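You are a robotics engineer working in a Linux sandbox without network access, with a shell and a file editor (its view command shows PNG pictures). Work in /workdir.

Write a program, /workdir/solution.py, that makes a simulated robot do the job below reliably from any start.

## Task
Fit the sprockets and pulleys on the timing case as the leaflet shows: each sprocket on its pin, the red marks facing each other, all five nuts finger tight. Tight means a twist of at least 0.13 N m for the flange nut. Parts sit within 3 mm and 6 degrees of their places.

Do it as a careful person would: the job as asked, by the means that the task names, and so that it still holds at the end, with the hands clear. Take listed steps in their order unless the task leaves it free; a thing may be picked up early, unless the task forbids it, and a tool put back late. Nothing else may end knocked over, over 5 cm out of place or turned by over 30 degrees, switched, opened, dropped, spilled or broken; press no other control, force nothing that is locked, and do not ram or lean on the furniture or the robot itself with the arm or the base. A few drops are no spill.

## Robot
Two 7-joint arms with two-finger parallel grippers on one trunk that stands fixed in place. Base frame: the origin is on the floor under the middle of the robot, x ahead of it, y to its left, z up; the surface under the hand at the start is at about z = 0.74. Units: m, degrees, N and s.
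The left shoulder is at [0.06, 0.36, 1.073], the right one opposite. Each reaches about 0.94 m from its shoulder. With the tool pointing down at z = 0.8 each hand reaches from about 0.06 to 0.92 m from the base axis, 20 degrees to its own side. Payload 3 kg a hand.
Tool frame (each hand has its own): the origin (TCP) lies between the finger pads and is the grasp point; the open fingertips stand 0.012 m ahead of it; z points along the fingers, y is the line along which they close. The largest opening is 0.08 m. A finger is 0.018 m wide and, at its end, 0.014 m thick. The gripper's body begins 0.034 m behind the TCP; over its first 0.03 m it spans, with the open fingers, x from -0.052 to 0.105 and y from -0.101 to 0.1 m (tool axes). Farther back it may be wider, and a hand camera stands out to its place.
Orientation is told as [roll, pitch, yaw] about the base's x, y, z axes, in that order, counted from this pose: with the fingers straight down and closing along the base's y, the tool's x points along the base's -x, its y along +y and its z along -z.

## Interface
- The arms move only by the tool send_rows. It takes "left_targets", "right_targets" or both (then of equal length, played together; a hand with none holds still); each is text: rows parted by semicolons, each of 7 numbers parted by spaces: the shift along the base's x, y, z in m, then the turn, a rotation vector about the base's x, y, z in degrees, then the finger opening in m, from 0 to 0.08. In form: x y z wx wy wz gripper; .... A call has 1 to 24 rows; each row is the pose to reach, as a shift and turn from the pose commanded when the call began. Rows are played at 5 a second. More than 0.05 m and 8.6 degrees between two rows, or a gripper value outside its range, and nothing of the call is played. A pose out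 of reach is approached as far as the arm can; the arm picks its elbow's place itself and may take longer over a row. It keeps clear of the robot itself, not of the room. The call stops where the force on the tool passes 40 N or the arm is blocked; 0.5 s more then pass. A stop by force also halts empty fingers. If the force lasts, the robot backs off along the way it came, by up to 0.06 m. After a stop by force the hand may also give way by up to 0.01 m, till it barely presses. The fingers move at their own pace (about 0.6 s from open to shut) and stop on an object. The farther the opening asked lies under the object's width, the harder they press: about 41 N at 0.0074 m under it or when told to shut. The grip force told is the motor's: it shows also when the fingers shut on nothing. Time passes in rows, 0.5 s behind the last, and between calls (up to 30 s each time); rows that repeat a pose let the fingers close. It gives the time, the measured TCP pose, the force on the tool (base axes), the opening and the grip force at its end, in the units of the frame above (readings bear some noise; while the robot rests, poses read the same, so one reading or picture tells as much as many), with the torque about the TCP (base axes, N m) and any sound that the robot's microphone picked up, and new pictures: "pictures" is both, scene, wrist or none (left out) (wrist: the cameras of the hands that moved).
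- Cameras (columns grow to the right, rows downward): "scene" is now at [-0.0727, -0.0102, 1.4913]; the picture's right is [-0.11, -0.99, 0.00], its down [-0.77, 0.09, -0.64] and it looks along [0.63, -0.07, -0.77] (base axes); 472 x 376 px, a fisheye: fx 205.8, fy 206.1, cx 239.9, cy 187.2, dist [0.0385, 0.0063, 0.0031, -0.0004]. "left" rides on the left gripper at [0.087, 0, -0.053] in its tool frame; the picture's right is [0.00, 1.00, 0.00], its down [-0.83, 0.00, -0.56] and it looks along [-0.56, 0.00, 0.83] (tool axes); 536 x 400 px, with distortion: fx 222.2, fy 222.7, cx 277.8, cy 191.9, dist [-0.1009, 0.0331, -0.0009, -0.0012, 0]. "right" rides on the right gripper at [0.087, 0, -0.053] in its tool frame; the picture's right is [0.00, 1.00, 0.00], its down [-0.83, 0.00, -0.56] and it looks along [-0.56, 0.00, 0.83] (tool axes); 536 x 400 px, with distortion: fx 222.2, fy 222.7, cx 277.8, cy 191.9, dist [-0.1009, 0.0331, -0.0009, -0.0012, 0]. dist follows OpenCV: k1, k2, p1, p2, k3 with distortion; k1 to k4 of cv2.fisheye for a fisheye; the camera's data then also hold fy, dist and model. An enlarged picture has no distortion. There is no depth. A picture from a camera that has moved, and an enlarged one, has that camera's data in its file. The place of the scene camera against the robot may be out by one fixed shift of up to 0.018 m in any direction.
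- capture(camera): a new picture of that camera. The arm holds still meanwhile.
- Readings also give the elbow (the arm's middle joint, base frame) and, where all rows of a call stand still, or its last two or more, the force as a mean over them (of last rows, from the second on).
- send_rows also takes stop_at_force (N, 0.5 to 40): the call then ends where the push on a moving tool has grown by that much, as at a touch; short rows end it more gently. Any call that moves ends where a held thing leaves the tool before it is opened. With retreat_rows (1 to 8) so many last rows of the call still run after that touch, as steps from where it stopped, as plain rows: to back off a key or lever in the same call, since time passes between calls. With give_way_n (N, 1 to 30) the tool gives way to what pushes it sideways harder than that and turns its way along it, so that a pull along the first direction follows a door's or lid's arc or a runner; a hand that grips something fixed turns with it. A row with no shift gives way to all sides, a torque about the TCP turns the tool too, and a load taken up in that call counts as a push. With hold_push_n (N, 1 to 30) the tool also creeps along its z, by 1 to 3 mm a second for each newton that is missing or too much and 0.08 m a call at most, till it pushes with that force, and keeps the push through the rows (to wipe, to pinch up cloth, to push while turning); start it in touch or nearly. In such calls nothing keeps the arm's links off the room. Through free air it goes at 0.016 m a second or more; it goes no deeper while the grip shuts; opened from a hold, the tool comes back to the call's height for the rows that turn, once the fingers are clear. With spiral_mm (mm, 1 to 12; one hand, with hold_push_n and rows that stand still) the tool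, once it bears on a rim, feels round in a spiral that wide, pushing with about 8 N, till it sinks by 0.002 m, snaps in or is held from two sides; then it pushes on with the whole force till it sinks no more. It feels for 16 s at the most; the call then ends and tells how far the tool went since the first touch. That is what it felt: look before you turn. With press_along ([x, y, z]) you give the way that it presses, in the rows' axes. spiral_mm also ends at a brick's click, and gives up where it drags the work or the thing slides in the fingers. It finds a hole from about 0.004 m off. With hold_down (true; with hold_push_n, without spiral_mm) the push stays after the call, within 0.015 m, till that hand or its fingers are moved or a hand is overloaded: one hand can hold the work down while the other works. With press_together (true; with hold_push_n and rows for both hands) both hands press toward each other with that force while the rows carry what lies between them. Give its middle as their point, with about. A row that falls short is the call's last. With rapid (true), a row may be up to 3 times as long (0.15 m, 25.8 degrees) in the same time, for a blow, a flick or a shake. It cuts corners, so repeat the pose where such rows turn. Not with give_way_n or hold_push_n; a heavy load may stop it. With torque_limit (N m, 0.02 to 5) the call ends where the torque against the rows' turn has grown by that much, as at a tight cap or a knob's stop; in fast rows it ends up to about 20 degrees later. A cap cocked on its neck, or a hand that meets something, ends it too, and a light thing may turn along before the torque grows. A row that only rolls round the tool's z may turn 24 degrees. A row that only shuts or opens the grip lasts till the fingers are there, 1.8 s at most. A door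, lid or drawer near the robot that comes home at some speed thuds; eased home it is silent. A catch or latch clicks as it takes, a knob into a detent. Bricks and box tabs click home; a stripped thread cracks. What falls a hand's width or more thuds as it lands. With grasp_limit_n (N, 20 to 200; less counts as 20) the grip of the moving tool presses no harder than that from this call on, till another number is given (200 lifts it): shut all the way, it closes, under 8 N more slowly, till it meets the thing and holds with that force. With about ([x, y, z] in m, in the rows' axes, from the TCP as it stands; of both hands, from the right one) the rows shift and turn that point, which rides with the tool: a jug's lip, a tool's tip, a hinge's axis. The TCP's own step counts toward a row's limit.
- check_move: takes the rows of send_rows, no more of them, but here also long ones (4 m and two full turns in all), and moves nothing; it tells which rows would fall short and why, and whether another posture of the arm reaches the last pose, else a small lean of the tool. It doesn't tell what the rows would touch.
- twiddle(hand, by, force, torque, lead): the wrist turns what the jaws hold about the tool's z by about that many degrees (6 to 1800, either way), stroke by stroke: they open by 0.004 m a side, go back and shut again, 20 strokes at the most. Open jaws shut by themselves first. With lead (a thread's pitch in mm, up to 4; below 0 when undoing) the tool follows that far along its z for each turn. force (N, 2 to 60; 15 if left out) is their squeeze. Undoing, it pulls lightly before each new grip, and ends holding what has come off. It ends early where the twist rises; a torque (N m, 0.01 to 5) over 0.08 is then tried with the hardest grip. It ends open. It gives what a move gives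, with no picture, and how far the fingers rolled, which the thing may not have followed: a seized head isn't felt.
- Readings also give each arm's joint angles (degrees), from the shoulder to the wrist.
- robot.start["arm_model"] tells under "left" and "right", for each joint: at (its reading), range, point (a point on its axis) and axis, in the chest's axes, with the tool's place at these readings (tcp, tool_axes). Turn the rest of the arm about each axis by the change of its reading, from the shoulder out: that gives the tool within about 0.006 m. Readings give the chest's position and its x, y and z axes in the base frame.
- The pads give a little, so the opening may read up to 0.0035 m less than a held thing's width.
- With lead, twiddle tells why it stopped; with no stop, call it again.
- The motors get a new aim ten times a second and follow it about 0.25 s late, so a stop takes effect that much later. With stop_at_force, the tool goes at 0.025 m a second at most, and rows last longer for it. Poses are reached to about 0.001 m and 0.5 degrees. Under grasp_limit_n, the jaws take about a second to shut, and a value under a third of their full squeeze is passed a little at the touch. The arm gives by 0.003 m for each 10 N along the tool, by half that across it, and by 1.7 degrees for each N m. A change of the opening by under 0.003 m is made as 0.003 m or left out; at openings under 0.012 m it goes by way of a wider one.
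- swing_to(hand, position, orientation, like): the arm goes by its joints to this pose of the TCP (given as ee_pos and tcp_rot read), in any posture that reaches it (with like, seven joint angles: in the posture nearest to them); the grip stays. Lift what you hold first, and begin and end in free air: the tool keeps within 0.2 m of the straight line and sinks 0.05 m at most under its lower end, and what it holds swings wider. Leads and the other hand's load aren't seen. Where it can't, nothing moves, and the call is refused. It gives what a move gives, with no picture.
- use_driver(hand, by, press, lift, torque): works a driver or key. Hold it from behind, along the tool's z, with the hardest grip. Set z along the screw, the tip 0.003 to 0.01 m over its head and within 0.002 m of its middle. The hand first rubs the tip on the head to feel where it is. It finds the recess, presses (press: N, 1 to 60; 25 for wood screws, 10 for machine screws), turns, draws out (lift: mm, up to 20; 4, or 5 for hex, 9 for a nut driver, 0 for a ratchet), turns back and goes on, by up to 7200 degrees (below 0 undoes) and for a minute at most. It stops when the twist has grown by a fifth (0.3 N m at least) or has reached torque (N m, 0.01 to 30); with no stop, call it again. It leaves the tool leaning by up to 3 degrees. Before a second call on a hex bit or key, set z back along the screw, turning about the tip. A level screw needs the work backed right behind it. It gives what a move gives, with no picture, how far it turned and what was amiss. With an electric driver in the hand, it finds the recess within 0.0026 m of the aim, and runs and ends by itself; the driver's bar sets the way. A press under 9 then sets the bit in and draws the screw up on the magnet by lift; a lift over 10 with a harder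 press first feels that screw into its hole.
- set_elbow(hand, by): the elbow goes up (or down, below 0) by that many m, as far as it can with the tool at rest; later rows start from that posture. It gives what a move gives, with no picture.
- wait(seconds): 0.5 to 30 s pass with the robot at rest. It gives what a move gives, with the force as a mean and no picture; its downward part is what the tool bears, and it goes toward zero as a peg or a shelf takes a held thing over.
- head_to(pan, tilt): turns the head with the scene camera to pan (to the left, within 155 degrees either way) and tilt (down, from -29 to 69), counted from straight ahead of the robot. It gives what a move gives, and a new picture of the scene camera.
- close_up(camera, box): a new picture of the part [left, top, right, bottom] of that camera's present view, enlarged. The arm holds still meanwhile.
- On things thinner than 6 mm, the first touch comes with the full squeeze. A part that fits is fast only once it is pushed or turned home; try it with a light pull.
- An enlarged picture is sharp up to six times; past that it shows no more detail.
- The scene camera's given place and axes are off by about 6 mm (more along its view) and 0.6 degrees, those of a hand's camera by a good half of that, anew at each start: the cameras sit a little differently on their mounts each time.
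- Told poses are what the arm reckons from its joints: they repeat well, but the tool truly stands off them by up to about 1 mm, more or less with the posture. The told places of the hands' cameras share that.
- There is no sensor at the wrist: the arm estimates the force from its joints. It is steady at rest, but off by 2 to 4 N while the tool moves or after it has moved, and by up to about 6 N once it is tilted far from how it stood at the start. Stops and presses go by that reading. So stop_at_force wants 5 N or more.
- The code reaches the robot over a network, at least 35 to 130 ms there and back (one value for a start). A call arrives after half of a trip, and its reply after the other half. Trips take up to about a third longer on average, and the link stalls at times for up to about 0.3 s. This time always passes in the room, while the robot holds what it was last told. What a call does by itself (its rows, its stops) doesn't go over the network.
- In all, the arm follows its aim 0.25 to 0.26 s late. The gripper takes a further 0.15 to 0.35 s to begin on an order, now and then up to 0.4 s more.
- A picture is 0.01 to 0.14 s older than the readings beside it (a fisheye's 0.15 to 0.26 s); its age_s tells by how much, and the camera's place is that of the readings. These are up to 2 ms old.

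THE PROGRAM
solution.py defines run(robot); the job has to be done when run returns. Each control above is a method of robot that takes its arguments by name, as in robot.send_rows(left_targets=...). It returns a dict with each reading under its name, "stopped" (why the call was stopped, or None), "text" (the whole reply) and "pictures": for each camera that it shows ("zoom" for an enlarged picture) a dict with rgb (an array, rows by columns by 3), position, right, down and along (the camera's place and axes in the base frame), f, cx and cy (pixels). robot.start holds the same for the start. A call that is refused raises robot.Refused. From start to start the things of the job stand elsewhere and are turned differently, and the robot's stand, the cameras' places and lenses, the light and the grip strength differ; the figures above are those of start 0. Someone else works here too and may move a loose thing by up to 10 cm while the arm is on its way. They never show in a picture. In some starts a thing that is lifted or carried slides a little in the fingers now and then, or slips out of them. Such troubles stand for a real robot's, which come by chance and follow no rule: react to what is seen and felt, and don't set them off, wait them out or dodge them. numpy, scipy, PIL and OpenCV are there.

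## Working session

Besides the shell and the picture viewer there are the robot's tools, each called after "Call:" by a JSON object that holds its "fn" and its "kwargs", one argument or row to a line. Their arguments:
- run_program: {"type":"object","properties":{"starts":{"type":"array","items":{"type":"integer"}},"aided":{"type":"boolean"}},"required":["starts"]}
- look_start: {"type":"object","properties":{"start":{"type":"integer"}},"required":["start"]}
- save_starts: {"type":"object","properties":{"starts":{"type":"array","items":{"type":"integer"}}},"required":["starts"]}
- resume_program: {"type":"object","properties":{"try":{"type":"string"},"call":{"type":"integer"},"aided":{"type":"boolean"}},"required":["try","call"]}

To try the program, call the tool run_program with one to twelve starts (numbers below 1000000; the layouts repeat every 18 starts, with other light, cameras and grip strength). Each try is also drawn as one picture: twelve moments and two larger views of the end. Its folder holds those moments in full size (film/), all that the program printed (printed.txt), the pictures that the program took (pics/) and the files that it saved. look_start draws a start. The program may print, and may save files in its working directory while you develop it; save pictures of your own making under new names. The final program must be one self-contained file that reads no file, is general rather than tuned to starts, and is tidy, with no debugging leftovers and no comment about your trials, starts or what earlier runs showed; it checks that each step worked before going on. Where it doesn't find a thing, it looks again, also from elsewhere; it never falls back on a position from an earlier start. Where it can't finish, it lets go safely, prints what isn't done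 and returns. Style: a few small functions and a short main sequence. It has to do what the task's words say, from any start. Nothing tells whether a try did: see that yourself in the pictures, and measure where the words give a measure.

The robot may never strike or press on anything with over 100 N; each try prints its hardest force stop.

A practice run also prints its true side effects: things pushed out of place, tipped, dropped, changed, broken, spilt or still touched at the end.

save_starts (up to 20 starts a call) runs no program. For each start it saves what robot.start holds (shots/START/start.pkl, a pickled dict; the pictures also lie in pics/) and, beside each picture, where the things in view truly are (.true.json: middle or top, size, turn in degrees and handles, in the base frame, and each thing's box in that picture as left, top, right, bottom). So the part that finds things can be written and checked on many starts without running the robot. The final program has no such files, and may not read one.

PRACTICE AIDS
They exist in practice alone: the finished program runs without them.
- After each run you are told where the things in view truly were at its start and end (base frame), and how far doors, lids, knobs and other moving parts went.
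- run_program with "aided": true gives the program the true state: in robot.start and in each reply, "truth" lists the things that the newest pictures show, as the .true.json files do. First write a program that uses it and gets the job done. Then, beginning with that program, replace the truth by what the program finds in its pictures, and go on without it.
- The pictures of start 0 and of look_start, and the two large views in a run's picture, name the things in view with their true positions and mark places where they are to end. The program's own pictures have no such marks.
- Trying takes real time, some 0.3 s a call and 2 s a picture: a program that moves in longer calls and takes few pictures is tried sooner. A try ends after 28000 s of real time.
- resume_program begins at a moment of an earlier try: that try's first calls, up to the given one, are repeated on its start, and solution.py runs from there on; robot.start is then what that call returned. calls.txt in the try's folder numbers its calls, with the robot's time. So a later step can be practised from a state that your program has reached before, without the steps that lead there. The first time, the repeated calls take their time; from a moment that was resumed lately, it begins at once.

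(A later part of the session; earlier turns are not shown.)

```bash
cd /workdir/dev; ls; wc -l main.py; cat build.sh; cat limit.py; sed -n 1,330p main.py
```

```text
base0.py
base1.py
build.sh
col.py
det.py
det2.py
det3.py
drop.py
dropcam.py
ed.py
exp.py
fp.py
hooks.py
leaf.py
limit.py
m1.py
m2.py
m3.py
m4.py
m5.py
main.py
main_v1.py
main_v2.py
main_v3.py
main_v4.py
metro.py
mont.py
mos.py
off1.py
off2.py
off3.py
off4.py
off5.py
ov.py
redo.py
short.py
short0.py
st.py
story.py
surv.py
t1.py
t2.py
t3.py
t4.py
t5.py
t6.py
tr.sh
truth.py
tw.py
tw2.py
upto2.py
vis.py
1256 main.py
#!/bin/bash
cd /workdir/dev; cat main.py hooks.py "$@" > ../solution.py; python3 -m pyflakes main.py 2>/dev/null; python3 -m py_compile ../solution.py


_S['troubles'] = 0
_lg = Fitter.let_go
def _let_go(s):
    _S['troubles'] += 1
    if _S['troubles'] > 7: raise SystemExit
    _lg(s)
Fitter.let_go = _let_go
"""Fit the pins, sprockets, washers, guide, pulleys and nuts on the timing case.

Lengths are in mm and angles in degrees. A pose is [x, y, z, yaw, tilt]: a part's pose is that of
the middle of its underside, a hand's that of its TCP (tilt 0: fingers straight down).
"""
from collections import namedtuple
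from contextlib import suppress
from functools import cached_property
from itertools import product
from operator import itemgetter

import cv2
import numpy as np
from scipy.optimize import least_squares
from scipy.spatial.transform import Rotation

# ------------------------------------------------------------------ the parts and their places

# A turned body: profile is [(radius, height), ...]; a hollow one is cut out of those before it.
Solid = namedtuple('Solid', 'profile x y hollow hexagon drawn', defaults=(0, 0, False, False, True))
# The fingers close on this width when the hand is turned against the part by turn, or whole periods more.
# Where there is room, they come down opened by spare more than that.
Side = namedtuple('Side', 'width turn period spare', defaults=(0, 10, 9))
# sides, tips: where to grip, and how high the fingertips stand over the underside; the usual ones first.
# key: the solid that shows how the part is turned. look: its rings seen from above, at the height level.
# lie: the pose of its solids against the spot that it stands on.
Kind = namedtuple('Kind', 'name radius height sides tips solids key level look lie', defaults=[(0, 0, 0, 0, 0)])
Seat = namedtuple('Seat', 'kind where pose entry')
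Part = namedtuple('Part', 'kind pose')


def bore(radius, height, chamfer, x=0):
    wide = radius + chamfer
    return Solid([(radius, 0), (radius, height - chamfer), (wide, height)], x, hollow=True)


def disc(radius, bottom, top, chamfer):
    return Solid([(radius, bottom), (radius, top - chamfer), (radius - chamfer, top)])


def pulley(name, colour):
    solids = [disc(28, 1.5, 24.5, 0.6), Solid([(19, 23.3), (19, 24.5)], hollow=True), disc(12, 0, 26, 0.5),
              bore(7.2, 26, 1)]
    look = [(colour, 13, 18, .6), ('round', 11.4, 12.6, .2), ('round', 18.4, 19.6, .2), (colour, 22, 27, -.6)]
    return Kind(name, 28, 26, [Side(56)], (12,), solids, None, 24, look)


PIN = Kind('drive pin', 4, 24, [Side(8)], (13.5, 9), [Solid([(4, 1.5), (4, 22.5), (3, 24)])], None, 9,
           [('speck', 0, 5, 1.3), ('wood', 5, 12, -1.5)])
CAM = Kind('cam sprocket', 52, 30, [Side(46, spare=6)], (15.5,),
           [Solid([(50, 0), (50, 21.5)], drawn=False), Solid([(45.3, 13), (45.3, 21.5)], hollow=True),
            disc(23, 13, 30, 0.6), bore(7.2, 30, 0.5), bore(4.35, 30, 0, x=16)], -1, 21.5,
           [('round', 44.7, 45.9, .5), ('edge', 48, 52, .35), ('grey', 0, 45, .2), ('edge', 56, 60, -.3)])
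WASHER = Kind('sprocket washer', 18, 5, [Side(36)], (-1,), [disc(18, 0.5, 5, 0.6), bore(5.4, 5, 0.8)], None, 19,
              [('round', 17, 18.5, .6), ('round', 5, 6.5, .25), ('grey', 8, 16, .2), ('edge', 9, 15, -.4),
               ('light', 8, 16, -.2)])
CRANK = Kind('crank sprocket', 26, 26, [Side(52)], (12,),
             [Solid([(24.5, 0), (24.5, 26)], drawn=False), bore(7.2, 26, 0.5), bore(3.3, 26, 0, x=15.5)], -1, 26,
             [('round', 6.6, 7.8, .3), ('edge', 23, 26, .45), ('grey', 9, 22, .2), ('edge', 10, 20, -.3),
              ('light', 0, 6, -.15), ('light', 10, 20, .15)])
GUIDE = Kind('belt guide', 28, 4, [Side(56)], (-1,), [disc(28, 0.5, 4, 0.6), bore(5.4, 4, 0.9)], None, 18,
             [('gold', 8, 26, .6), ('round', 27, 28.5, .4)])
TENSIONER = pulley('tensioner pulley', 'blue')
IDLER = pulley('idler pulley', 'orange')
NUT = Kind('flange nut', 11, 13, [Side(17, 30, 60), Side(17)], (4.5, 7.5),
           [Solid([(11, 0), (11, 2.4)]), Solid([(8, 2.4), (8, 12.6)], hexagon=True), bore(5.2, 12.6, 0.6)], 1, 9,
           [('gold', 6, 10, 1), ('gold', 15, 19, -1)])
KINDS, DISCS = (CAM, IDLER, TENSIONER, GUIDE, WASHER, CRANK, NUT, PIN), (WASHER, GUIDE)

LYING_PIN, LYING_NUT, UPTURNED_NUT = FALLEN = (
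    PIN._replace(radius=12, height=8, sides=[Side(8, 0, 180), Side(24, 90, 180)], tips=(0.8,),
                 solids=[Solid([(3, 0), (4, 1.5), (4, 22.5), (3, 24)])], lie=(-12, 0, 4, 0, 90)),
    NUT._replace(radius=12, height=22, sides=[Side(21, 0, 180)], tips=(2.5,), key=None, lie=(-1, 0, 11.2, 0, 106)),
    NUT._replace(sides=[Side(22)], tips=(3,), lie=(0, 0, 12.6, 0, 180)))

# The case's frame: on the table between the two cam studs, with y pointing away from the crank.
PLATE, RIM, HUB, DISH, REST = 16, 20, 28, 41, 14
Stud = namedtuple('Stud', 'name x y hub shank tip rim')
FAR, NEAR, CRANK_STUD, TENSIONER_STUD, IDLER_STUD = STUDS = (
    Stud('far cam', 57, 0, 24, 55, 73, 60), Stud('near cam', -57, 0, 24, 55, 73, 60),
    Stud('crank', 0, -225, 22, 51, 68, 42), Stud('tensioner', -66, -117, 14, 51, 64, 38),
    Stud('idler', 66, -130, 14, 51, 64, 38))
BOLTS = ((0, 74), (0, -282), (126, -81), (-128, -81))
CASE = [solid._replace(x=s.x, y=s.y) for s in STUDS for solid in (
    disc(s.hub, PLATE, HUB, 0.6),
    Solid([(7, HUB), (7, s.shank), (4.9, s.shank + 3), (4.9, s.tip - 1.8), (4, s.tip)]))]
CASE += [Solid([(4.15, PLATE), (4.15, HUB - 0.6), (4.75, HUB)], x, hollow=True) for x in (41, -41)]


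def on_stud(kind, stud, height, yaw=0):
    return Seat(kind, stud.name, (stud.x, stud.y, height, yaw, 0), stud.tip)


SEATS = (Seat(PIN, FAR.name, (41, 0, PLATE, 0, 0), HUB), Seat(PIN, NEAR.name, (-41, 0, PLATE, 180, 0), HUB),
         on_stud(CAM, FAR, HUB, 180), on_stud(CAM, NEAR, HUB, 0),
         on_stud(WASHER, FAR, 58), on_stud(WASHER, NEAR, 58),
         on_stud(CRANK, CRANK_STUD, HUB, -90), on_stud(GUIDE, CRANK_STUD, 54),
         on_stud(TENSIONER, TENSIONER_STUD, HUB), on_stud(IDLER, IDLER_STUD, HUB),
         on_stud(NUT, FAR, 63), on_stud(NUT, NEAR, 63), on_stud(NUT, CRANK_STUD, 58),
         on_stud(NUT, TENSIONER_STUD, 54), on_stud(NUT, IDLER_STUD, 54))

TABLE = 740                  # rough height of the table; the cameras measure it
TRAVEL, OVERVIEW = 865, 1090  # heights of the TCP that clear the studs, and everything
TALL, LEAFLET_LEAN = 275, 0.26
PITCH, TWIST = 1.5, 0.25     # the nuts' thread, and the torque in N m that they get


class Trouble(Exception):
    """A step did not go as planned."""


class OutOfReach(Trouble):
    """An arm fell short of a pose."""


# ------------------------------------------------------------------ geometry

FINGERS_DOWN, NOTHING = np.diag([-1., 1, -1, 1]), np.zeros((0, 3))


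def rigid(rotation, position):
    matrix = np.eye(4)
    matrix[:3, :3], matrix[:3, 3] = rotation, position
    return matrix


def frame(pose):
    return rigid(Rotation.from_euler('ZY', pose[3:5], degrees=True).as_matrix(), pose[:3])


def tool_frame(pose):
    return frame(pose) @ FINGERS_DOWN


def apply(matrix, points):
    return np.asarray(points, float) @ matrix[:3, :3].T + matrix[:3, 3]


def motion(start, goal):
    """The shift and the rotation vector that take one frame to another."""
    turn = Rotation.from_matrix(goal[:3, :3] @ start[:3, :3].T)
    return np.r_[goal[:3, 3] - start[:3, 3], turn.as_rotvec(degrees=True)]


def chain(pose, local):
    """The pose that is given as local in the level frame of pose."""
    return np.r_[apply(frame([*pose[:4], 0]), local[:3]), pose[3] + local[3], local[4]]


def at_height(pose, z):
    return np.r_[pose[:2], z, pose[3:]]


def wrap(angle):
    return (angle + 180) % 360 - 180


def steps(start, goal, stride):
    """Poses along the straight way from start to goal, at most stride and 7.5 degrees apart."""
    way = goal - start
    count = int(max(np.linalg.norm(way[:3]) / stride, np.hypot(*way[3:]) / 7.5)) + 1
    return [*np.linspace(start, goal, count + 1)[1:]]


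def circle(x, y, radius, z, spacing=3):
    a = np.linspace(0, 2 * np.pi, max(8, int(6.3 * radius / spacing)), endpoint=False)
    return np.c_[x + radius * np.cos(a), y + radius * np.sin(a), np.full(len(a), z)]


def border(corners, spacing):
    """Points along a closed polygon."""
    return np.vstack([np.linspace(a, b, int(np.linalg.norm(b - a) / spacing) + 1, endpoint=False)
                      for a, b in zip(corners, np.roll(corners, -1, 0))])


def level(points, z):
    return np.c_[points, np.full(len(points), z)]


def hull(points):
    return cv2.convexHull(np.float32(points[:, :2]))[:, 0]


def depth_in(polygon, point):
    return cv2.pointPolygonTest(polygon, (float(point[0]), float(point[1])), True)


def spread(points, count):
    """The first few of the points that lie well apart from each other."""
    chosen = []
    for point in points:
        if len(chosen) < count and all(np.hypot(*(point - other)[:2]) > 80 for other in chosen):
            chosen.append(point)
    return chosen


def swell(solid, angle):
    """How much farther than its profile a solid reaches in that direction."""
    return 1 / np.cos((angle + np.pi / 6) % (np.pi / 3) - np.pi / 6) if solid.hexagon else np.ones_like(angle)


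def inside(solids, points):
    within = np.zeros(points.shape[:-1], bool)
    for s in solids:
        radii, heights = np.transpose(s.profile)
        x, y, z, skin = points[..., 0] - s.x, points[..., 1] - s.y, points[..., 2], -0.1 if s.hollow else 0.1
        here = np.hypot(x, y) < np.interp(z, heights, radii) * swell(s, np.arctan2(y, x)) - 2 * skin
        here &= (z > heights[0] + skin) & (z < heights[-1] - skin)
        within = within & ~here if s.hollow else within | here
    return within


def outline(solids, eye):
    """Points and tangents along those edges of the solids that can be seen from eye."""
    lines = []
    for s in (s for s in solids if s.drawn):
        for radius, z in s.profile:
            a = np.linspace(0, 2 * np.pi, 6 * max(4, int(radius / 2)) + 1)
            r = radius * swell(s, a)
            lines.append(np.c_[s.x + r * np.cos(a), s.y + r * np.sin(a), np.full(len(a), z)])
        for (r0, z0), (r1, z1) in zip(s.profile, s.profile[1:]):
            if r0 == r1 and not s.hollow and not s.hexagon:
                bearing, away = np.arctan2(eye[1] - s.y, eye[0] - s.x), np.hypot(eye[1] - s.y, eye[0] - s.x)
                for a in bearing + np.arccos(min(1, r0 / away)) * np.array([-1, 1]):
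                    x, y = s.x + r0 * np.cos(a), s.y + r0 * np.sin(a)
                    lines.append(np.linspace((x, y, z0), (x, y, z1), int(z1 - z0) + 1))
    points = np.vstack([(line[1:] + line[:-1]) / 2 for line in lines])
    tangents = np.vstack([np.diff(line, axis=0) for line in lines])
    rays = (eye - points) / np.linalg.norm(eye - points, axis=1, keepdims=True)
    seen = ~inside(solids, points[:, None] + rays[:, None] * np.geomspace(0.3, 60, 30)[:, None]).any(1)
    return points[seen], tangents[seen]


# ------------------------------------------------------------------ pictures

CELL = 1.25                  # side of a pixel in the maps of the table
MAP_X, MAP_Y = np.arange(240, 1010, CELL), np.arange(-740, 700, CELL)


def ramp(value, zero, one):
    return np.clip((value - zero) / (one - zero), 0, 1).astype(np.float32)


def gradient(image, blur):
    image = cv2.GaussianBlur(16 * np.sqrt(image + 4), (0, 0), blur)
    return (cv2.Sobel(image, -1, 1, 0) + 1j * cv2.Sobel(image, -1, 0, 1)) / 8


def edge_field(slope):
    """Complex: the size (0 to 1) tells how clear an edge is, the angle is twice that of its normal."""
    energy = (slope * slope).mean(2)
    return (energy / (np.abs(energy) + 6)).astype(np.complex64)


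def tint(image):
    """Redness, blueness and brightness, as logarithms."""
    red, green, blue = cv2.split(np.log(cv2.GaussianBlur(image, (0, 0), 0.8) + 6))
    return np.dstack([red - green, blue - green, green])


def ring_mean(layer, inner, outer):
    """The mean over a ring about each cell of a map; of an edge field, how well it runs along the ring."""
    n = int(outer / CELL) + 1
    y, x = np.mgrid[-n:n + 1, -n:n + 1] * CELL
    ring = ramp(np.hypot(x, y) - inner, -.6, .6) * ramp(outer - np.hypot(x, y), -.6, .6)
    ring, twice = ring / ring.sum(), 2 * np.arctan2(y, x)
    if np.iscomplexobj(layer):
        return cv2.filter2D(layer.real, -1, ring * np.cos(twice)) + cv2.filter2D(layer.imag, -1, ring * np.sin(twice))
    return cv2.filter2D(layer, -1, ring)


def specks(light):
    """How much darker each cell is than the darkest 40 mm line through it."""
    lines = []
    for angle in np.radians(range(0, 180, 12)):
        x, y = np.round(16 * np.array([np.cos(angle), np.sin(angle)])).astype(int).tolist()
        stroke = cv2.line(np.zeros((33, 33), np.uint8), (16 - x, 16 - y), (16 + x, 16 + y), 1)
        lines.append(cv2.morphologyEx(light, cv2.MORPH_CLOSE, stroke))
    return np.min(lines, 0) - light


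def map_points(cells):
    """Base x and y of map cells that are given as (column, row)."""
    return np.reshape(cells, (-1, 2))[:, ::-1] * CELL + (MAP_X[0], MAP_Y[0])


def map_cells(points):
    return np.int32(np.round((points[..., :2] - (MAP_X[0], MAP_Y[0])) / CELL))[..., ::-1]


def peaks(score, floor):
    rows, columns = np.nonzero((score >= cv2.dilate(score, np.ones((15, 15), np.uint8))) & (score > floor))
    return sorted(zip(score[rows, columns], map(tuple, map_points(np.c_[columns, rows]))), reverse=True)


def told_camera(picture):
    axes = np.transpose([picture[axis] for axis in ('right', 'down', 'along')])
    return rigid(axes, 1000 * np.array(picture['position']))


class View:
    """An enlarged picture from a hand's camera, with the tool's place when it was taken."""

    def __init__(self, hand, picture):
        self.hand = hand
        self.image = np.asarray(picture['rgb'], np.float32)
        self.lens = np.array([[picture['f'], 0, picture['cx']], [0, picture['f'], picture['cy']], [0, 0, 1]])
        self.tool = told_camera(picture) @ np.linalg.inv(hand.told_mount)

    @property
    def camera(self):
        return self.tool @ self.hand.mount

    @cached_property
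    def slope(self):
        return gradient(self.image, 1)

    @cached_property
    def edges(self):
        field = edge_field(self.slope)
        return cv2.GaussianBlur(field.real, (0, 0), 1.2) + 1j * cv2.GaussianBlur(field.imag, (0, 0), 1.2)

    def pixels(self, model, points):
        """Where points show, for a model whose frame is given in the camera's."""
        rays = apply(model, points) @ self.lens.T
        return rays[:, :2] / np.maximum(rays[:, 2:], 1)

    def trace(self, solids, model):
        """A model's edge points within the picture, their pixels and their normals there."""
        points, tangents = outline(solids, np.linalg.inv(model)[:3, 3])
```

```bash
cd /workdir/dev; sed -n 330,760p main.py
```

```text
        points, tangents = outline(solids, np.linalg.inv(model)[:3, 3])
        at = self.pixels(model, points)
        along = self.pixels(model, points + 0.01 * tangents) - at
        normals = along[:, ::-1] * (-1, 1) / (np.linalg.norm(along, axis=1, keepdims=True) + 1e-12)
        shown = np.all((at > 3) & (at < np.subtract(self.image.shape[1::-1], 4)), axis=1)
        return points[shown], at[shown], normals[shown]

    def agreement(self, at, normals):
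        """How well edges at these pixels (the last axis but one) match the picture's."""
        at = np.clip(np.round(at).astype(int), 0, np.subtract(self.image.shape[1::-1], 1))
        return (self.edges[at[..., 1], at[..., 0]] * (normals[:, 0] - 1j * normals[:, 1]) ** 2).real.sum(-1)

    def match(self, solids, model, window, search):
        """Pair a model's edge points with the picture's edges, after a search that many mm across and up."""
        points, at, normals = self.trace(solids, model)
        if len(points) < 10:
            return points, at, normals, np.zeros(len(points))
        if search.any():
            spans = np.int32(search * self.lens[0, 0] / np.linalg.norm(apply(model, points.mean(0))) / 2)
            shifts = 2 * np.array(list(product(*(range(-span, span + 1) for span in spans))))
            telling = normals ** 2 @ (search > 0) > 0.25
            at = at + shifts[self.agreement(at[telling] + shifts[:, None], normals[telling]).argmax()]
        steps = np.arange(-window, window + 0.01, 0.25)
        across = np.float32(at[:, None] + normals[:, None] * steps[:, None])
        x, y = (cv2.remap(part.astype(np.float32), across[..., 0], across[..., 1], cv2.INTER_CUBIC)
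                for part in (self.slope.real, self.slope.imag))
        nx, ny = normals.T[..., None, None]
        step = np.linalg.norm(x * nx + y * ny, axis=2) - np.linalg.norm(x * ny - y * nx, axis=2)
        crest = np.zeros_like(step)
        crest[:, 1:-1] = np.maximum(step[:, 1:-1], 0) * (step[:, 1:-1] >= np.maximum(step[:, 2:], step[:, :-2]))
        best = (np.sqrt(crest) * np.exp(-(steps / window) ** 2)).argmax(1)
        strength = crest[np.arange(len(best)), best]
        return points, at + normals * steps[best, None], normals, (strength > 2.5) * np.sqrt(strength / (strength + 8))

    def from_above(self, z=TABLE):
        """The picture as a map of the plane at height z, and which cells of it are seen."""
        model = np.linalg.inv(self.camera) @ np.c_[[0, CELL, 0, 0], [CELL, 0, 0, 0], [MAP_X[0], MAP_Y[0], z, 1]]
        image, seen = (cv2.warpPerspective(layer, self.lens @ model[:3], (len(MAP_Y), len(MAP_X)),
                                           flags=cv2.INTER_LINEAR | cv2.WARP_INVERSE_MAP, borderMode=edge)
                       for layer, edge in ((self.image, cv2.BORDER_REPLICATE),
                                           (np.ones_like(self.image[..., 0]), cv2.BORDER_CONSTANT)))
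        return image, seen > 0.99


class Chart:
    """A view laid flat on the table, as maps of edges and of colours; these are counted from the table's."""

    def __init__(self, view):
        image, self.seen = view.from_above()
        self.eye = view.camera[:3, 3]
        red, blue, light = cv2.split(tint(image) - view.hand.table_tint)
        field = edge_field(gradient(image, 0.7))
        layers = dict(
            seen=np.float32(1), round=field, edge=np.abs(field), light=light, pale=light + 3 * red, speck=specks(light),
            gold=ramp(blue, -.3, -.5) * ramp(red, .6, .5), blue=ramp(blue, .18, .35), orange=ramp(red, .38, .55),
            wood=ramp(red, .18, .25), table=ramp(red, .14, .08) * ramp(abs(blue), .16, .1) * ramp(light, -1.1, -.8),
            grey=ramp(red, .02, .08) * ramp(red, .3, .22) * ramp(blue, -.03, .02) * ramp(blue, .25, .18))
        self.layers = {name: layer * self.seen for name, layer in layers.items()}

    def scale(self, z):
        """How much a plane at height z is enlarged about the spot under the camera."""
        return (self.eye[2] - TABLE) / (self.eye[2] - z)

    def ring(self, name, inner, outer, z):
        return ring_mean(self.layers[name], inner * self.scale(z), outer * self.scale(z))

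    def likeness(self, kind, z):
        return sum(weight * self.ring(name, inner, outer, z) for name, inner, outer, weight in kind.look)

    def lifted(self, xy, z):
        """The point at height z that shows at xy."""
        return self.eye + (np.r_[xy, TABLE] - self.eye) / self.scale(z)


def align(views, solids, place, guess, doubt, search=(0, 0)):
    """Adjust guess until the solids' edges lie on those in the views.

    place(values, view) gives the model's frame in the camera's; doubt tells how far off each value
    may be (0: not at all). Returns the values and the share of the edges that were found.
    """
    guess, doubt = np.array(guess, float), np.array(doubt, float)
    values, free = guess.copy(), doubt > 0

    def misfit(trial):
        values[free] = trial
        gaps = np.concatenate([((view.pixels(place(values, view), points) - found) * normals).sum(1) * weight
                               for view, (points, found, normals, weight) in zip(views, pairs)])
        bounded = window / 3 * np.arctan(3 * gaps / window)
        return np.r_[bounded * np.sqrt(60 * len(views) / (len(gaps) + 1)), (values - guess)[free] / doubt[free]]

    for window, shift in ((6, 1), (5, 0.3), (3, 0), (2, 0), (1.5, 0)):
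        pairs = [view.match(solids, place(values, view), window, shift * np.array(search)) for view in views]
        values[free] = least_squares(misfit, values[free], max_nfev=15).x
    found = np.concatenate([weight for *_, weight in pairs]) > 0
    return values, found.sum() / max(len(found), 20)


def recognise(views, guess, doubt, search):
    """Align a part that is near guess, whichever way its key is turned. Returns the share, and the part.

    The yaw of a leaning part is the way it leans, so its key is left out.
    """
    kind, pose = guess
    key = None if kind.key is None else kind.solids[kind.key]
    plain = [s for s in kind.solids if s is not key]

    def place(values, view):
        return np.linalg.inv(view.camera) @ frame(values) @ frame(kind.lie)

    if key is None or pose[4]:
        pose, share = align(views, plain, place, pose, doubt, search)
    else:
        pose, _ = align(views, plain, place, pose, np.multiply(doubt, (1, 1, 1, 0, 1)), search)
        pose = max((pose + (0, 0, 0, turn, 0) for turn in range(0, 60 if key.hexagon else 360, 3)),
                   key=lambda p: sum(view.agreement(*view.trace([key], place(p, view))[1:]) for view in views))
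        pose, share = align(views, kind.solids, place, pose, doubt)
    return share, Part(kind, pose)


def best_fit(views, guesses, doubt, search):
    """The best of the guesses once aligned, and its share. A middling one is tried again from close by."""
    share, part = max((recognise(views, guess, doubt, search) for guess in guesses), key=itemgetter(0))
    for nudge in np.random.default_rng(0).normal(0, 0.25, (16, 5)) * doubt:
        if 0.3 < share < 0.6:
            retry = recognise(views, part._replace(pose=part.pose + nudge), doubt, (0, 0))
            share, part = max((share, part), retry, key=itemgetter(0))
    return share, part


def leanings(parts):
    """The ways in which these parts may be propped up at one edge."""
    return [Part(kind, pose + (0, 0, kind.radius * abs(np.sin(np.radians(lean))), turn, lean))
            for kind, pose in parts for lean in (-36, -22, -10, 10, 22, 36)
            for turn in ((0,) if kind in (LYING_PIN, LYING_NUT) else range(0, 180, 45))]


def in_hand(grasp, view):
    return np.linalg.inv(grasp_frame(grasp) @ view.hand.mount)


# A grasp is the hand's pose against a part: [ahead, aside, up] in the hand's heading, then its turn and tilt.

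def holding(pose, grasp):
    """The pose of a hand that has this grasp of a part at pose; it leans with the part as far as it can."""
    position = apply(frame(pose) @ frame([0, 0, 0, grasp[3], 0]), grasp[:3])
    return np.r_[position, pose[3] + grasp[3], grasp[4] + pose[4] * np.cos(np.radians(grasp[3]))]


def grasp_frame(grasp):
    return tool_frame(holding(np.zeros(5), grasp))


def finger_grasp(tips, tilt, offset, aside=0):
    """The grasp with the lowest corner of the fingers tips over the underside, and well on the part's axis."""
    sin, cos = np.sin(np.radians(tilt)), np.cos(np.radians(tilt))
    inset = min(9, 1 + 2 * cos / (abs(sin) + 1e-9))
    ahead = 12 * sin - np.sign(tilt) * (9 * cos - inset) + offset
    return np.array([ahead, aside, tips + 12 * cos + 9 * abs(sin), 0, tilt])


# ------------------------------------------------------------------ the hands

UPPER_ARM, FOREARM, WRIST_OFFSET, WRIST = 327, 393, 88, 207


def hand_boxes(opening):
    """The hand as boxes in the tool's frame, for y > 0: least and greatest x, y and z. Fingers first."""
    y = opening / 2
    return np.array([(-9, 9, y, y + 14.5, -5, 12), (-9.5, 9.5, y + 2, y + 21, -13, -5),
                     (-10.5, 10.5, y + 6, y + 27, -34, -13), (-26, 26, 0, 103, -130, -34),
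                     (-52, -26, 0, 19, -82, -44), (78, 98, 0, 20, -66, -48), (26, 112, 0, 20, -95, -64),
                     (-75, 50, 0, 75, -280, -112)], float)


def clearance(pose, opening, obstacles):
    """The least distance, up to 20 mm, from a hand at pose to the obstacles' points."""
    near = obstacles[np.hypot(*(obstacles[:, :2] - pose[:2]).T) < 140 + 4 * abs(pose[4])]
    points, boxes = apply(np.linalg.inv(tool_frame(pose)), near)[:, None], hand_boxes(opening)
    points[..., 1] = abs(points[..., 1])
    gaps = np.maximum(np.maximum(boxes[:, ::2] - points, points - boxes[:, 1::2]), 0)
    return np.sqrt((gaps ** 2).sum(2).min(initial=400))


def lowest_point(pose):
    """The height of the lowest corner of the hand, leaving out the fingers."""
    corners = [(x, 0, box[5]) for box in hand_boxes(0)[3:] for x in box[:2]]
    return apply(tool_frame(pose), corners)[:, 2].min()


class Hand:
    """One arm with its gripper and camera."""

    def __init__(self, robot, side):
        self.robot, self.side = robot, side
        model, self.picture = robot.start['arm_model'][side], robot.start['pictures'][side]
        self.shoulder = 1000 * np.add(robot.start['chest position'], model['point'][0])
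        self.wrist_sense = np.sign(model['axis'][6][2])
        self.wrist_range = np.sort(self.wrist_sense * np.array(model['range'][6]))
        self.read(robot.start)
        self.aim, self.jaws = self.tool, 80
        self.mount = self.told_mount = np.linalg.inv(self.tool) @ told_camera(self.picture)
        self.table_tint = self.case = self.load = None

    def read(self, reply):
        position, angles = 1000 * np.array(reply[self.side + '_ee_pos']), reply[self.side + '_tcp_rot']
        self.tool = rigid(Rotation.from_euler('xyz', angles, degrees=True).as_matrix(), position) @ FINGERS_DOWN
        wound = self.bearing(position) + self.wrist_sense * reply[self.side + '_joint angles'][6]
        self.pose = np.r_[position, wound + wrap(angles[2] - wound), angles[1]]
        self.opening, self.force = 1000 * reply[self.side + '_opening'], np.linalg.norm(reply[self.side + '_force'])
        return reply['stopped']

    def fingertips(self):
        return apply(self.tool, [(0, sign * (self.opening / 2 + 7), 12) for sign in (-1, 1)])

    def bearing(self, position):
        return np.degrees(np.arctan2(position[1] - self.shoulder[1], position[0] - self.shoulder[0]))

    def slack(self, pose):
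        """How far inside the arm's reach a pose is; below 0 where the arm or the wrist can't take it."""
        tool = tool_frame(pose)
        inward = apply(np.linalg.inv(tool), self.shoulder)[:2]
        arm = apply(tool, np.r_[WRIST_OFFSET * inward / np.linalg.norm(inward), -WRIST]) - self.shoulder
        span, out = np.linalg.norm(arm), np.hypot(*arm[:2])
        cosine = (FOREARM ** 2 + span ** 2 - UPPER_ARM ** 2) / (2 * FOREARM * span)
        forearm = np.arctan2(-arm[2], out) + np.arccos(min(cosine, 1))
        bend = np.degrees(np.arctan2(-tool[2, 2], tool[:2, 2] @ arm[:2] / out) - forearm)
        least, most = self.wrist_range + self.bearing(pose)
        return UPPER_ARM + FOREARM - 3 - span if bend > -13 and least + 20 < pose[3] < most - 20 else -1

    def play(self, poses, **options):
        """Send the hand through these poses. Returns why it stopped early, if it did."""
        frames = [tool_frame(pose) for pose in poses]
        rows = [motion(self.aim, f) / (1000, 1000, 1000, 1, 1, 1) for f in frames]
        rows[:1] = np.linspace(0, rows[0], int(np.linalg.norm(rows[0][3:]) / 8.5) + 2)[1:]
        text = '; '.join(' '.join(f'{value:.5f}' for value in (*row, self.jaws / 1000)) for row in rows)
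        stopped = self.read(self.robot.send_rows(**{self.side + '_targets': text}, **options))
        arrived = np.all(np.linalg.norm(motion(self.tool, frames[-1]).reshape(2, 3), axis=1) < (3, 1.5))
        self.aim = frames[-1] if arrived and not stopped and 'hold_push_n' not in options else self.tool
        return stopped

    def move(self, goal, stride=40, rest=0, **options):
        """Go straight to goal and rest there for some rows. Returns why it stopped early, if it did."""
        poses = steps(self.pose, goal, stride) + [goal] * rest
        for first in range(0, len(poses), 20):
            stopped = self.play(poses[first:first + 20], **options)
            if stopped:
                return stopped
        return None

    def go(self, goal, **options):
        """A move through free air, which has to arrive."""
        for _ in range(3):
            stopped = self.move(goal, **options)
            if stopped or self.force > 14:
                raise Trouble(f'the {self.side} hand was stopped: {stopped or "it bears on something"}')
            if np.linalg.norm(self.pose[:3] - goal[:3]) < 3:
                return
        raise OutOfReach(f'the {self.side} hand does not reach')

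    def settle(self, goal):
        """Go to goal, and trim away what the hand stays off it."""
        for _ in range(3):
            self.go(goal, rest=3)
            error = self.pose - goal
            self.aim = rigid(self.aim[:3, :3], (self.aim[:3, 3] + self.pose[:3]) / 2)
            if abs(error[3:]).max() > 0.6:
                self.aim[:3, :3] = self.tool[:3, :3]
            elif np.hypot(*error[:2]) < 0.5:
                break

    def swing(self, goal):
        """Go to goal by the joints, into a posture like that at the start."""
        self.read(self.robot.swing_to(hand=self.side, position=list(goal[:3] / 1000), orientation=[0, goal[4], goal[3]],
                                      like=list(self.robot.start[self.side + '_joint angles'])))
        self.aim = self.tool

    def set_jaws(self, opening):
        self.jaws, row = opening, f'0 0 0 0 0 0 {opening / 1000:.4f}'
        return self.read(self.robot.send_rows(**{self.side + '_targets': f'{row}; {row}'}))

    def twiddle(self):
        """Turn a nut on by two turns, or until it is tight."""
        self.read(self.robot.twiddle(hand=self.side, by=720, force=45, torque=TWIST, lead=PITCH))
        self.aim, self.jaws = self.tool, self.opening

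    def look(self, point=None, radius=0):
        """A picture of what lies within radius of point; without one, of all that the fingers leave free."""
        box = np.array([114, 0, 442, 245])
        if point is not None:
            x, y, z = apply(np.linalg.inv(self.tool @ self.mount), point)
            scale = self.picture['f'] / max(z, 30)
            shrink = 1 + self.picture['dist'][0] * min((x * x + y * y) / z ** 2, 1)
            size = np.array(self.picture['rgb'].shape[1::-1])
            half = np.minimum(np.array([1.34, 1]) * max(radius * scale, 40), size / 2)
            middle = (self.picture['cx'], self.picture['cy']) + np.array([x, y]) * scale * shrink
            middle = np.clip(middle, half, size - half)
            box = np.r_[middle - half, middle + half]
        reply = self.robot.close_up(camera=self.side, box=[int(edge) for edge in box])
        return View(self, reply['pictures']['zoom'])


# ------------------------------------------------------------------ what stands on the table

def find_case(views):
    """The case's rough pose, from the rings of its five hubs."""
    fields = [edge_field(gradient(image, 0.7)) * seen for image, seen in (v.from_above(TABLE + HUB) for v in views)]
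    rings = {s.hub: np.max([ring_mean(field, s.hub - 1, s.hub + .3) for field in fields], 0) for s in STUDS}
    anchors = peaks(rings[FAR.hub], 0.1)[:12]
    rings = {hub: cv2.dilate(ring, np.ones((7, 7), np.uint8)) for hub, ring in rings.items()}

    def score(pose):
        cells = map_cells(apply(frame(pose), [(s.x, s.y, 0) for s in STUDS]))
        cells = np.clip(cells, 0, (len(MAP_Y) - 1, len(MAP_X) - 1))
        return np.mean([rings[s.hub][row, column] for s, (column, row) in zip(STUDS, cells)])

    poses = [chain([*xy, TABLE, yaw], (-FAR.x, -FAR.y, 0, 0, 0)) for _, xy in anchors for yaw in range(-180, 180)]
    best = max(poses, key=score, default=None)
    return best if best is not None and score(best) > 0.6 else None


def regions(mask, least_area):
    """The convex outlines of a map's larger patches."""
    mask = cv2.morphologyEx(np.uint8(mask), cv2.MORPH_CLOSE, np.ones((5, 5), np.uint8))
    outlines = [hull(map_points(c)) for c in cv2.findContours(mask, cv2.RETR_EXTERNAL, cv2.CHAIN_APPROX_SIMPLE)[0]]
    return [polygon for polygon in outlines if cv2.contourArea(polygon) > least_area]


def footprint(polygon):
    """The rectangle that a thing covers whose straight front edge is that of the polygon."""
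    points = level(border(polygon, 4), 0)
    turns = [frame([0, 0, 0, yaw, 0]) for yaw in np.arange(-20, 20, 0.25)]
    depths = [(points @ turn[:3, :3])[:, 0] for turn in turns]
    turn = turns[np.argmax([np.exp((depth.min() - depth) / 4).sum() for depth in depths])]
    depth, across, _ = (points @ turn[:3, :3]).T
    front, across = depth.min(), across[depth < depth.min() + 60]
    return hull(apply(turn, list(product((front, front + 200), (across.min(), across.max()), (0,)))))


def column_points(x, y, radius, top, inner):
    rings = [circle(x, y, r, top) for r in np.linspace(radius, inner, int((radius - inner) / 8) + 2)]
    return np.vstack(rings + [circle(x, y, radius, top - 8)])


RIM_POINTS = np.vstack([circle(s.x, s.y, s.rim, 0, spacing=8) for s in STUDS])


class Bench:
    """What is known of the case, the loose parts and the other things on the table."""

    def __init__(self):
        self.case, self.fitted, self.loose = None, [], []
        self.misses, self.fumbles = [], NOTHING  # parts that were not where they seemed, and where fingers failed
        self.top, self.tall, self.wood, self.walls = None, [], NOTHING, NOTHING

    @property
    def rim(self):
        return hull(apply(frame(self.case), RIM_POINTS))

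    def in_dish(self, point):
        """Whether point is over the dish of a fitted cam sprocket."""
        return any(24 < np.hypot(*(point[:2] - chain(self.case, seat.pose)[:2])) < 48
                   for seat in self.fitted if seat.kind is CAM)

    def floor(self, point):
        return self.case[2] + (DISH if self.in_dish(point) else PLATE * (depth_in(self.rim, point) > 0))

    def columns(self, without=None):
        """All round things, as (x, y, radius, top, inner radius)."""
        fixed = [(s.x, s.y, radius, top, 0) for s in STUDS for radius, top in ((s.hub, HUB), (7, s.shank), (5, s.tip))]
        fixed += [(x, y, radius, top, 0) for x, y in BOLTS for radius, top in ((13, 7), (9, 14))]
        fixed = np.array(fixed, float)
        fixed[:, (0, 1, 3)] = apply(frame(self.case), fixed[:, (0, 1, 3)])
        columns = list(fixed)
        fitted = [Part(seat.kind, chain(self.case, seat.pose)) for seat in self.fitted]
        for kind, pose in fitted + [part for part in self.loose if part is not without]:
            tiers = ((52, 21.5, 45), (45, 13, 23), (23, 30, 0)) if kind is CAM else ((kind.radius, kind.height, 0),)
            columns += [(*pose[:2], radius, pose[2] + top, inner) for radius, top, inner in tiers]
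        return columns

    def obstacles(self, without=None):
        """Points on everything that the hand must not touch, apart from the part without and its rest."""
        rim, wood = self.rim, self.wood
        if without is not None and without.kind in DISCS and without.pose[2] > self.case[2] + 4:
            wood = wood[np.hypot(*(wood[:, :2] - without.pose[:2]).T) > 65]
        plate = [(x, y, self.case[2] + PLATE) for x, y in product(*map(np.arange, rim.min(0), rim.max(0), (12, 12)))
                 if depth_in(rim, (x, y)) > 0]
        return np.vstack([self.walls, self.fumbles, wood, plate, level(border(rim, 3), self.case[2] + RIM)]
                         + [column_points(*column) for column in self.columns(without)])

    def map_furniture(self, charts):
        """Find the table top, the pale leaflet, the orange can and the low wooden rests."""
        seen = np.any([chart.seen for chart in charts], 0)
        table, pale, orange, wood = (np.min([np.where(c.seen, c.layers[name], 9) for c in charts], 0) * seen
                                     for name in ('table', 'pale', 'orange', 'wood'))
        self.top = max(regions(cv2.erode(table, np.ones((5, 5))) > 0.5, 0), key=cv2.contourArea)
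        pale *= cv2.fillConvexPoly(np.zeros_like(pale), map_cells(self.top), 1)
        cv2.fillConvexPoly(pale, map_cells(self.rim), 0)
        cv2.polylines(pale, [map_cells(self.rim)], True, 0, 40)
        leaflets = [footprint(polygon) for polygon in sorted(regions(pale > 0.3, 16000), key=cv2.contourArea)[-1:]]
        cans = [hull(np.vstack([polygon, polygon + (80, 0)])) for polygon in regions(orange > 0.5, 2500)]
        self.tall = leaflets + cans
        self.walls = np.vstack([NOTHING] + [
            level(border(polygon, 8) + (lean * height, 0), self.case[2] + height)
            for polygons, lean in ((leaflets, LEAFLET_LEAN), (cans, 0))
            for polygon, height in product(polygons, range(0, TALL + 1, 11))])
        self.wood = np.vstack([NOTHING] + [level(border(polygon, 3), self.case[2] + 16)
                                           for polygon in regions(wood > 0.5, 1500) if cv2.contourArea(polygon) < 16000])

    def sightings(self, chart, kind):
        """(score, point, eye) wherever a chart shows something like this kind of part."""
        z, reach = self.case[2] + kind.level, max(kind.radius + 3, 10)
        cv2.fillConvexPoly(chart.layers['table'], map_cells(self.rim), 1)
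        score = chart.likeness(kind, z) * ramp(chart.ring('table', reach + 2, reach + 16, z), .05, .25)
        for value, xy in peaks(score * ramp(chart.ring('seen', 0, reach, z), .85, 1), 0.4):
            on_plate = depth_in(self.rim, chart.lifted(xy, z + PLATE)) > 0
            yield value, chart.lifted(xy, z + PLATE * on_plate), chart.eye
        for value, xy in peaks(chart.likeness(kind, z + DISH), 0.45) if kind in (WASHER, NUT) else ():
            if self.in_dish(chart.lifted(xy, z + DISH)):
                yield value + 0.1, chart.lifted(xy, z + DISH), chart.eye

    def doubt(self, kind, point, eye):
        """How much speaks against a sighting: it is off the table, on a known thing or in its shadow, or it misled."""
        x, y, radius, top, _ = np.transpose(self.columns())
        start = 0.04 if point[2] > self.case[2] + DISH else -0.03
        sight = point + np.linspace(start, 0.25, 60)[:, None, None] * (eye - point)
        gap = (np.hypot(sight[..., 0] - x, sight[..., 1] - y) - radius)[sight[..., 2] < top].min(initial=99)
        barred = gap < 1 or depth_in(self.top, point) < 8 or any(depth_in(p, point) > -3 for p in self.tall)
        misses = sum(k is kind and np.hypot(*(pose[:2] - point[:2])) < 12 for k, pose in self.misses)
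        return 9 if barred else 0.45 * ramp(gap, 12, 6) + 0.25 * misses

    def find_parts(self, charts):
```

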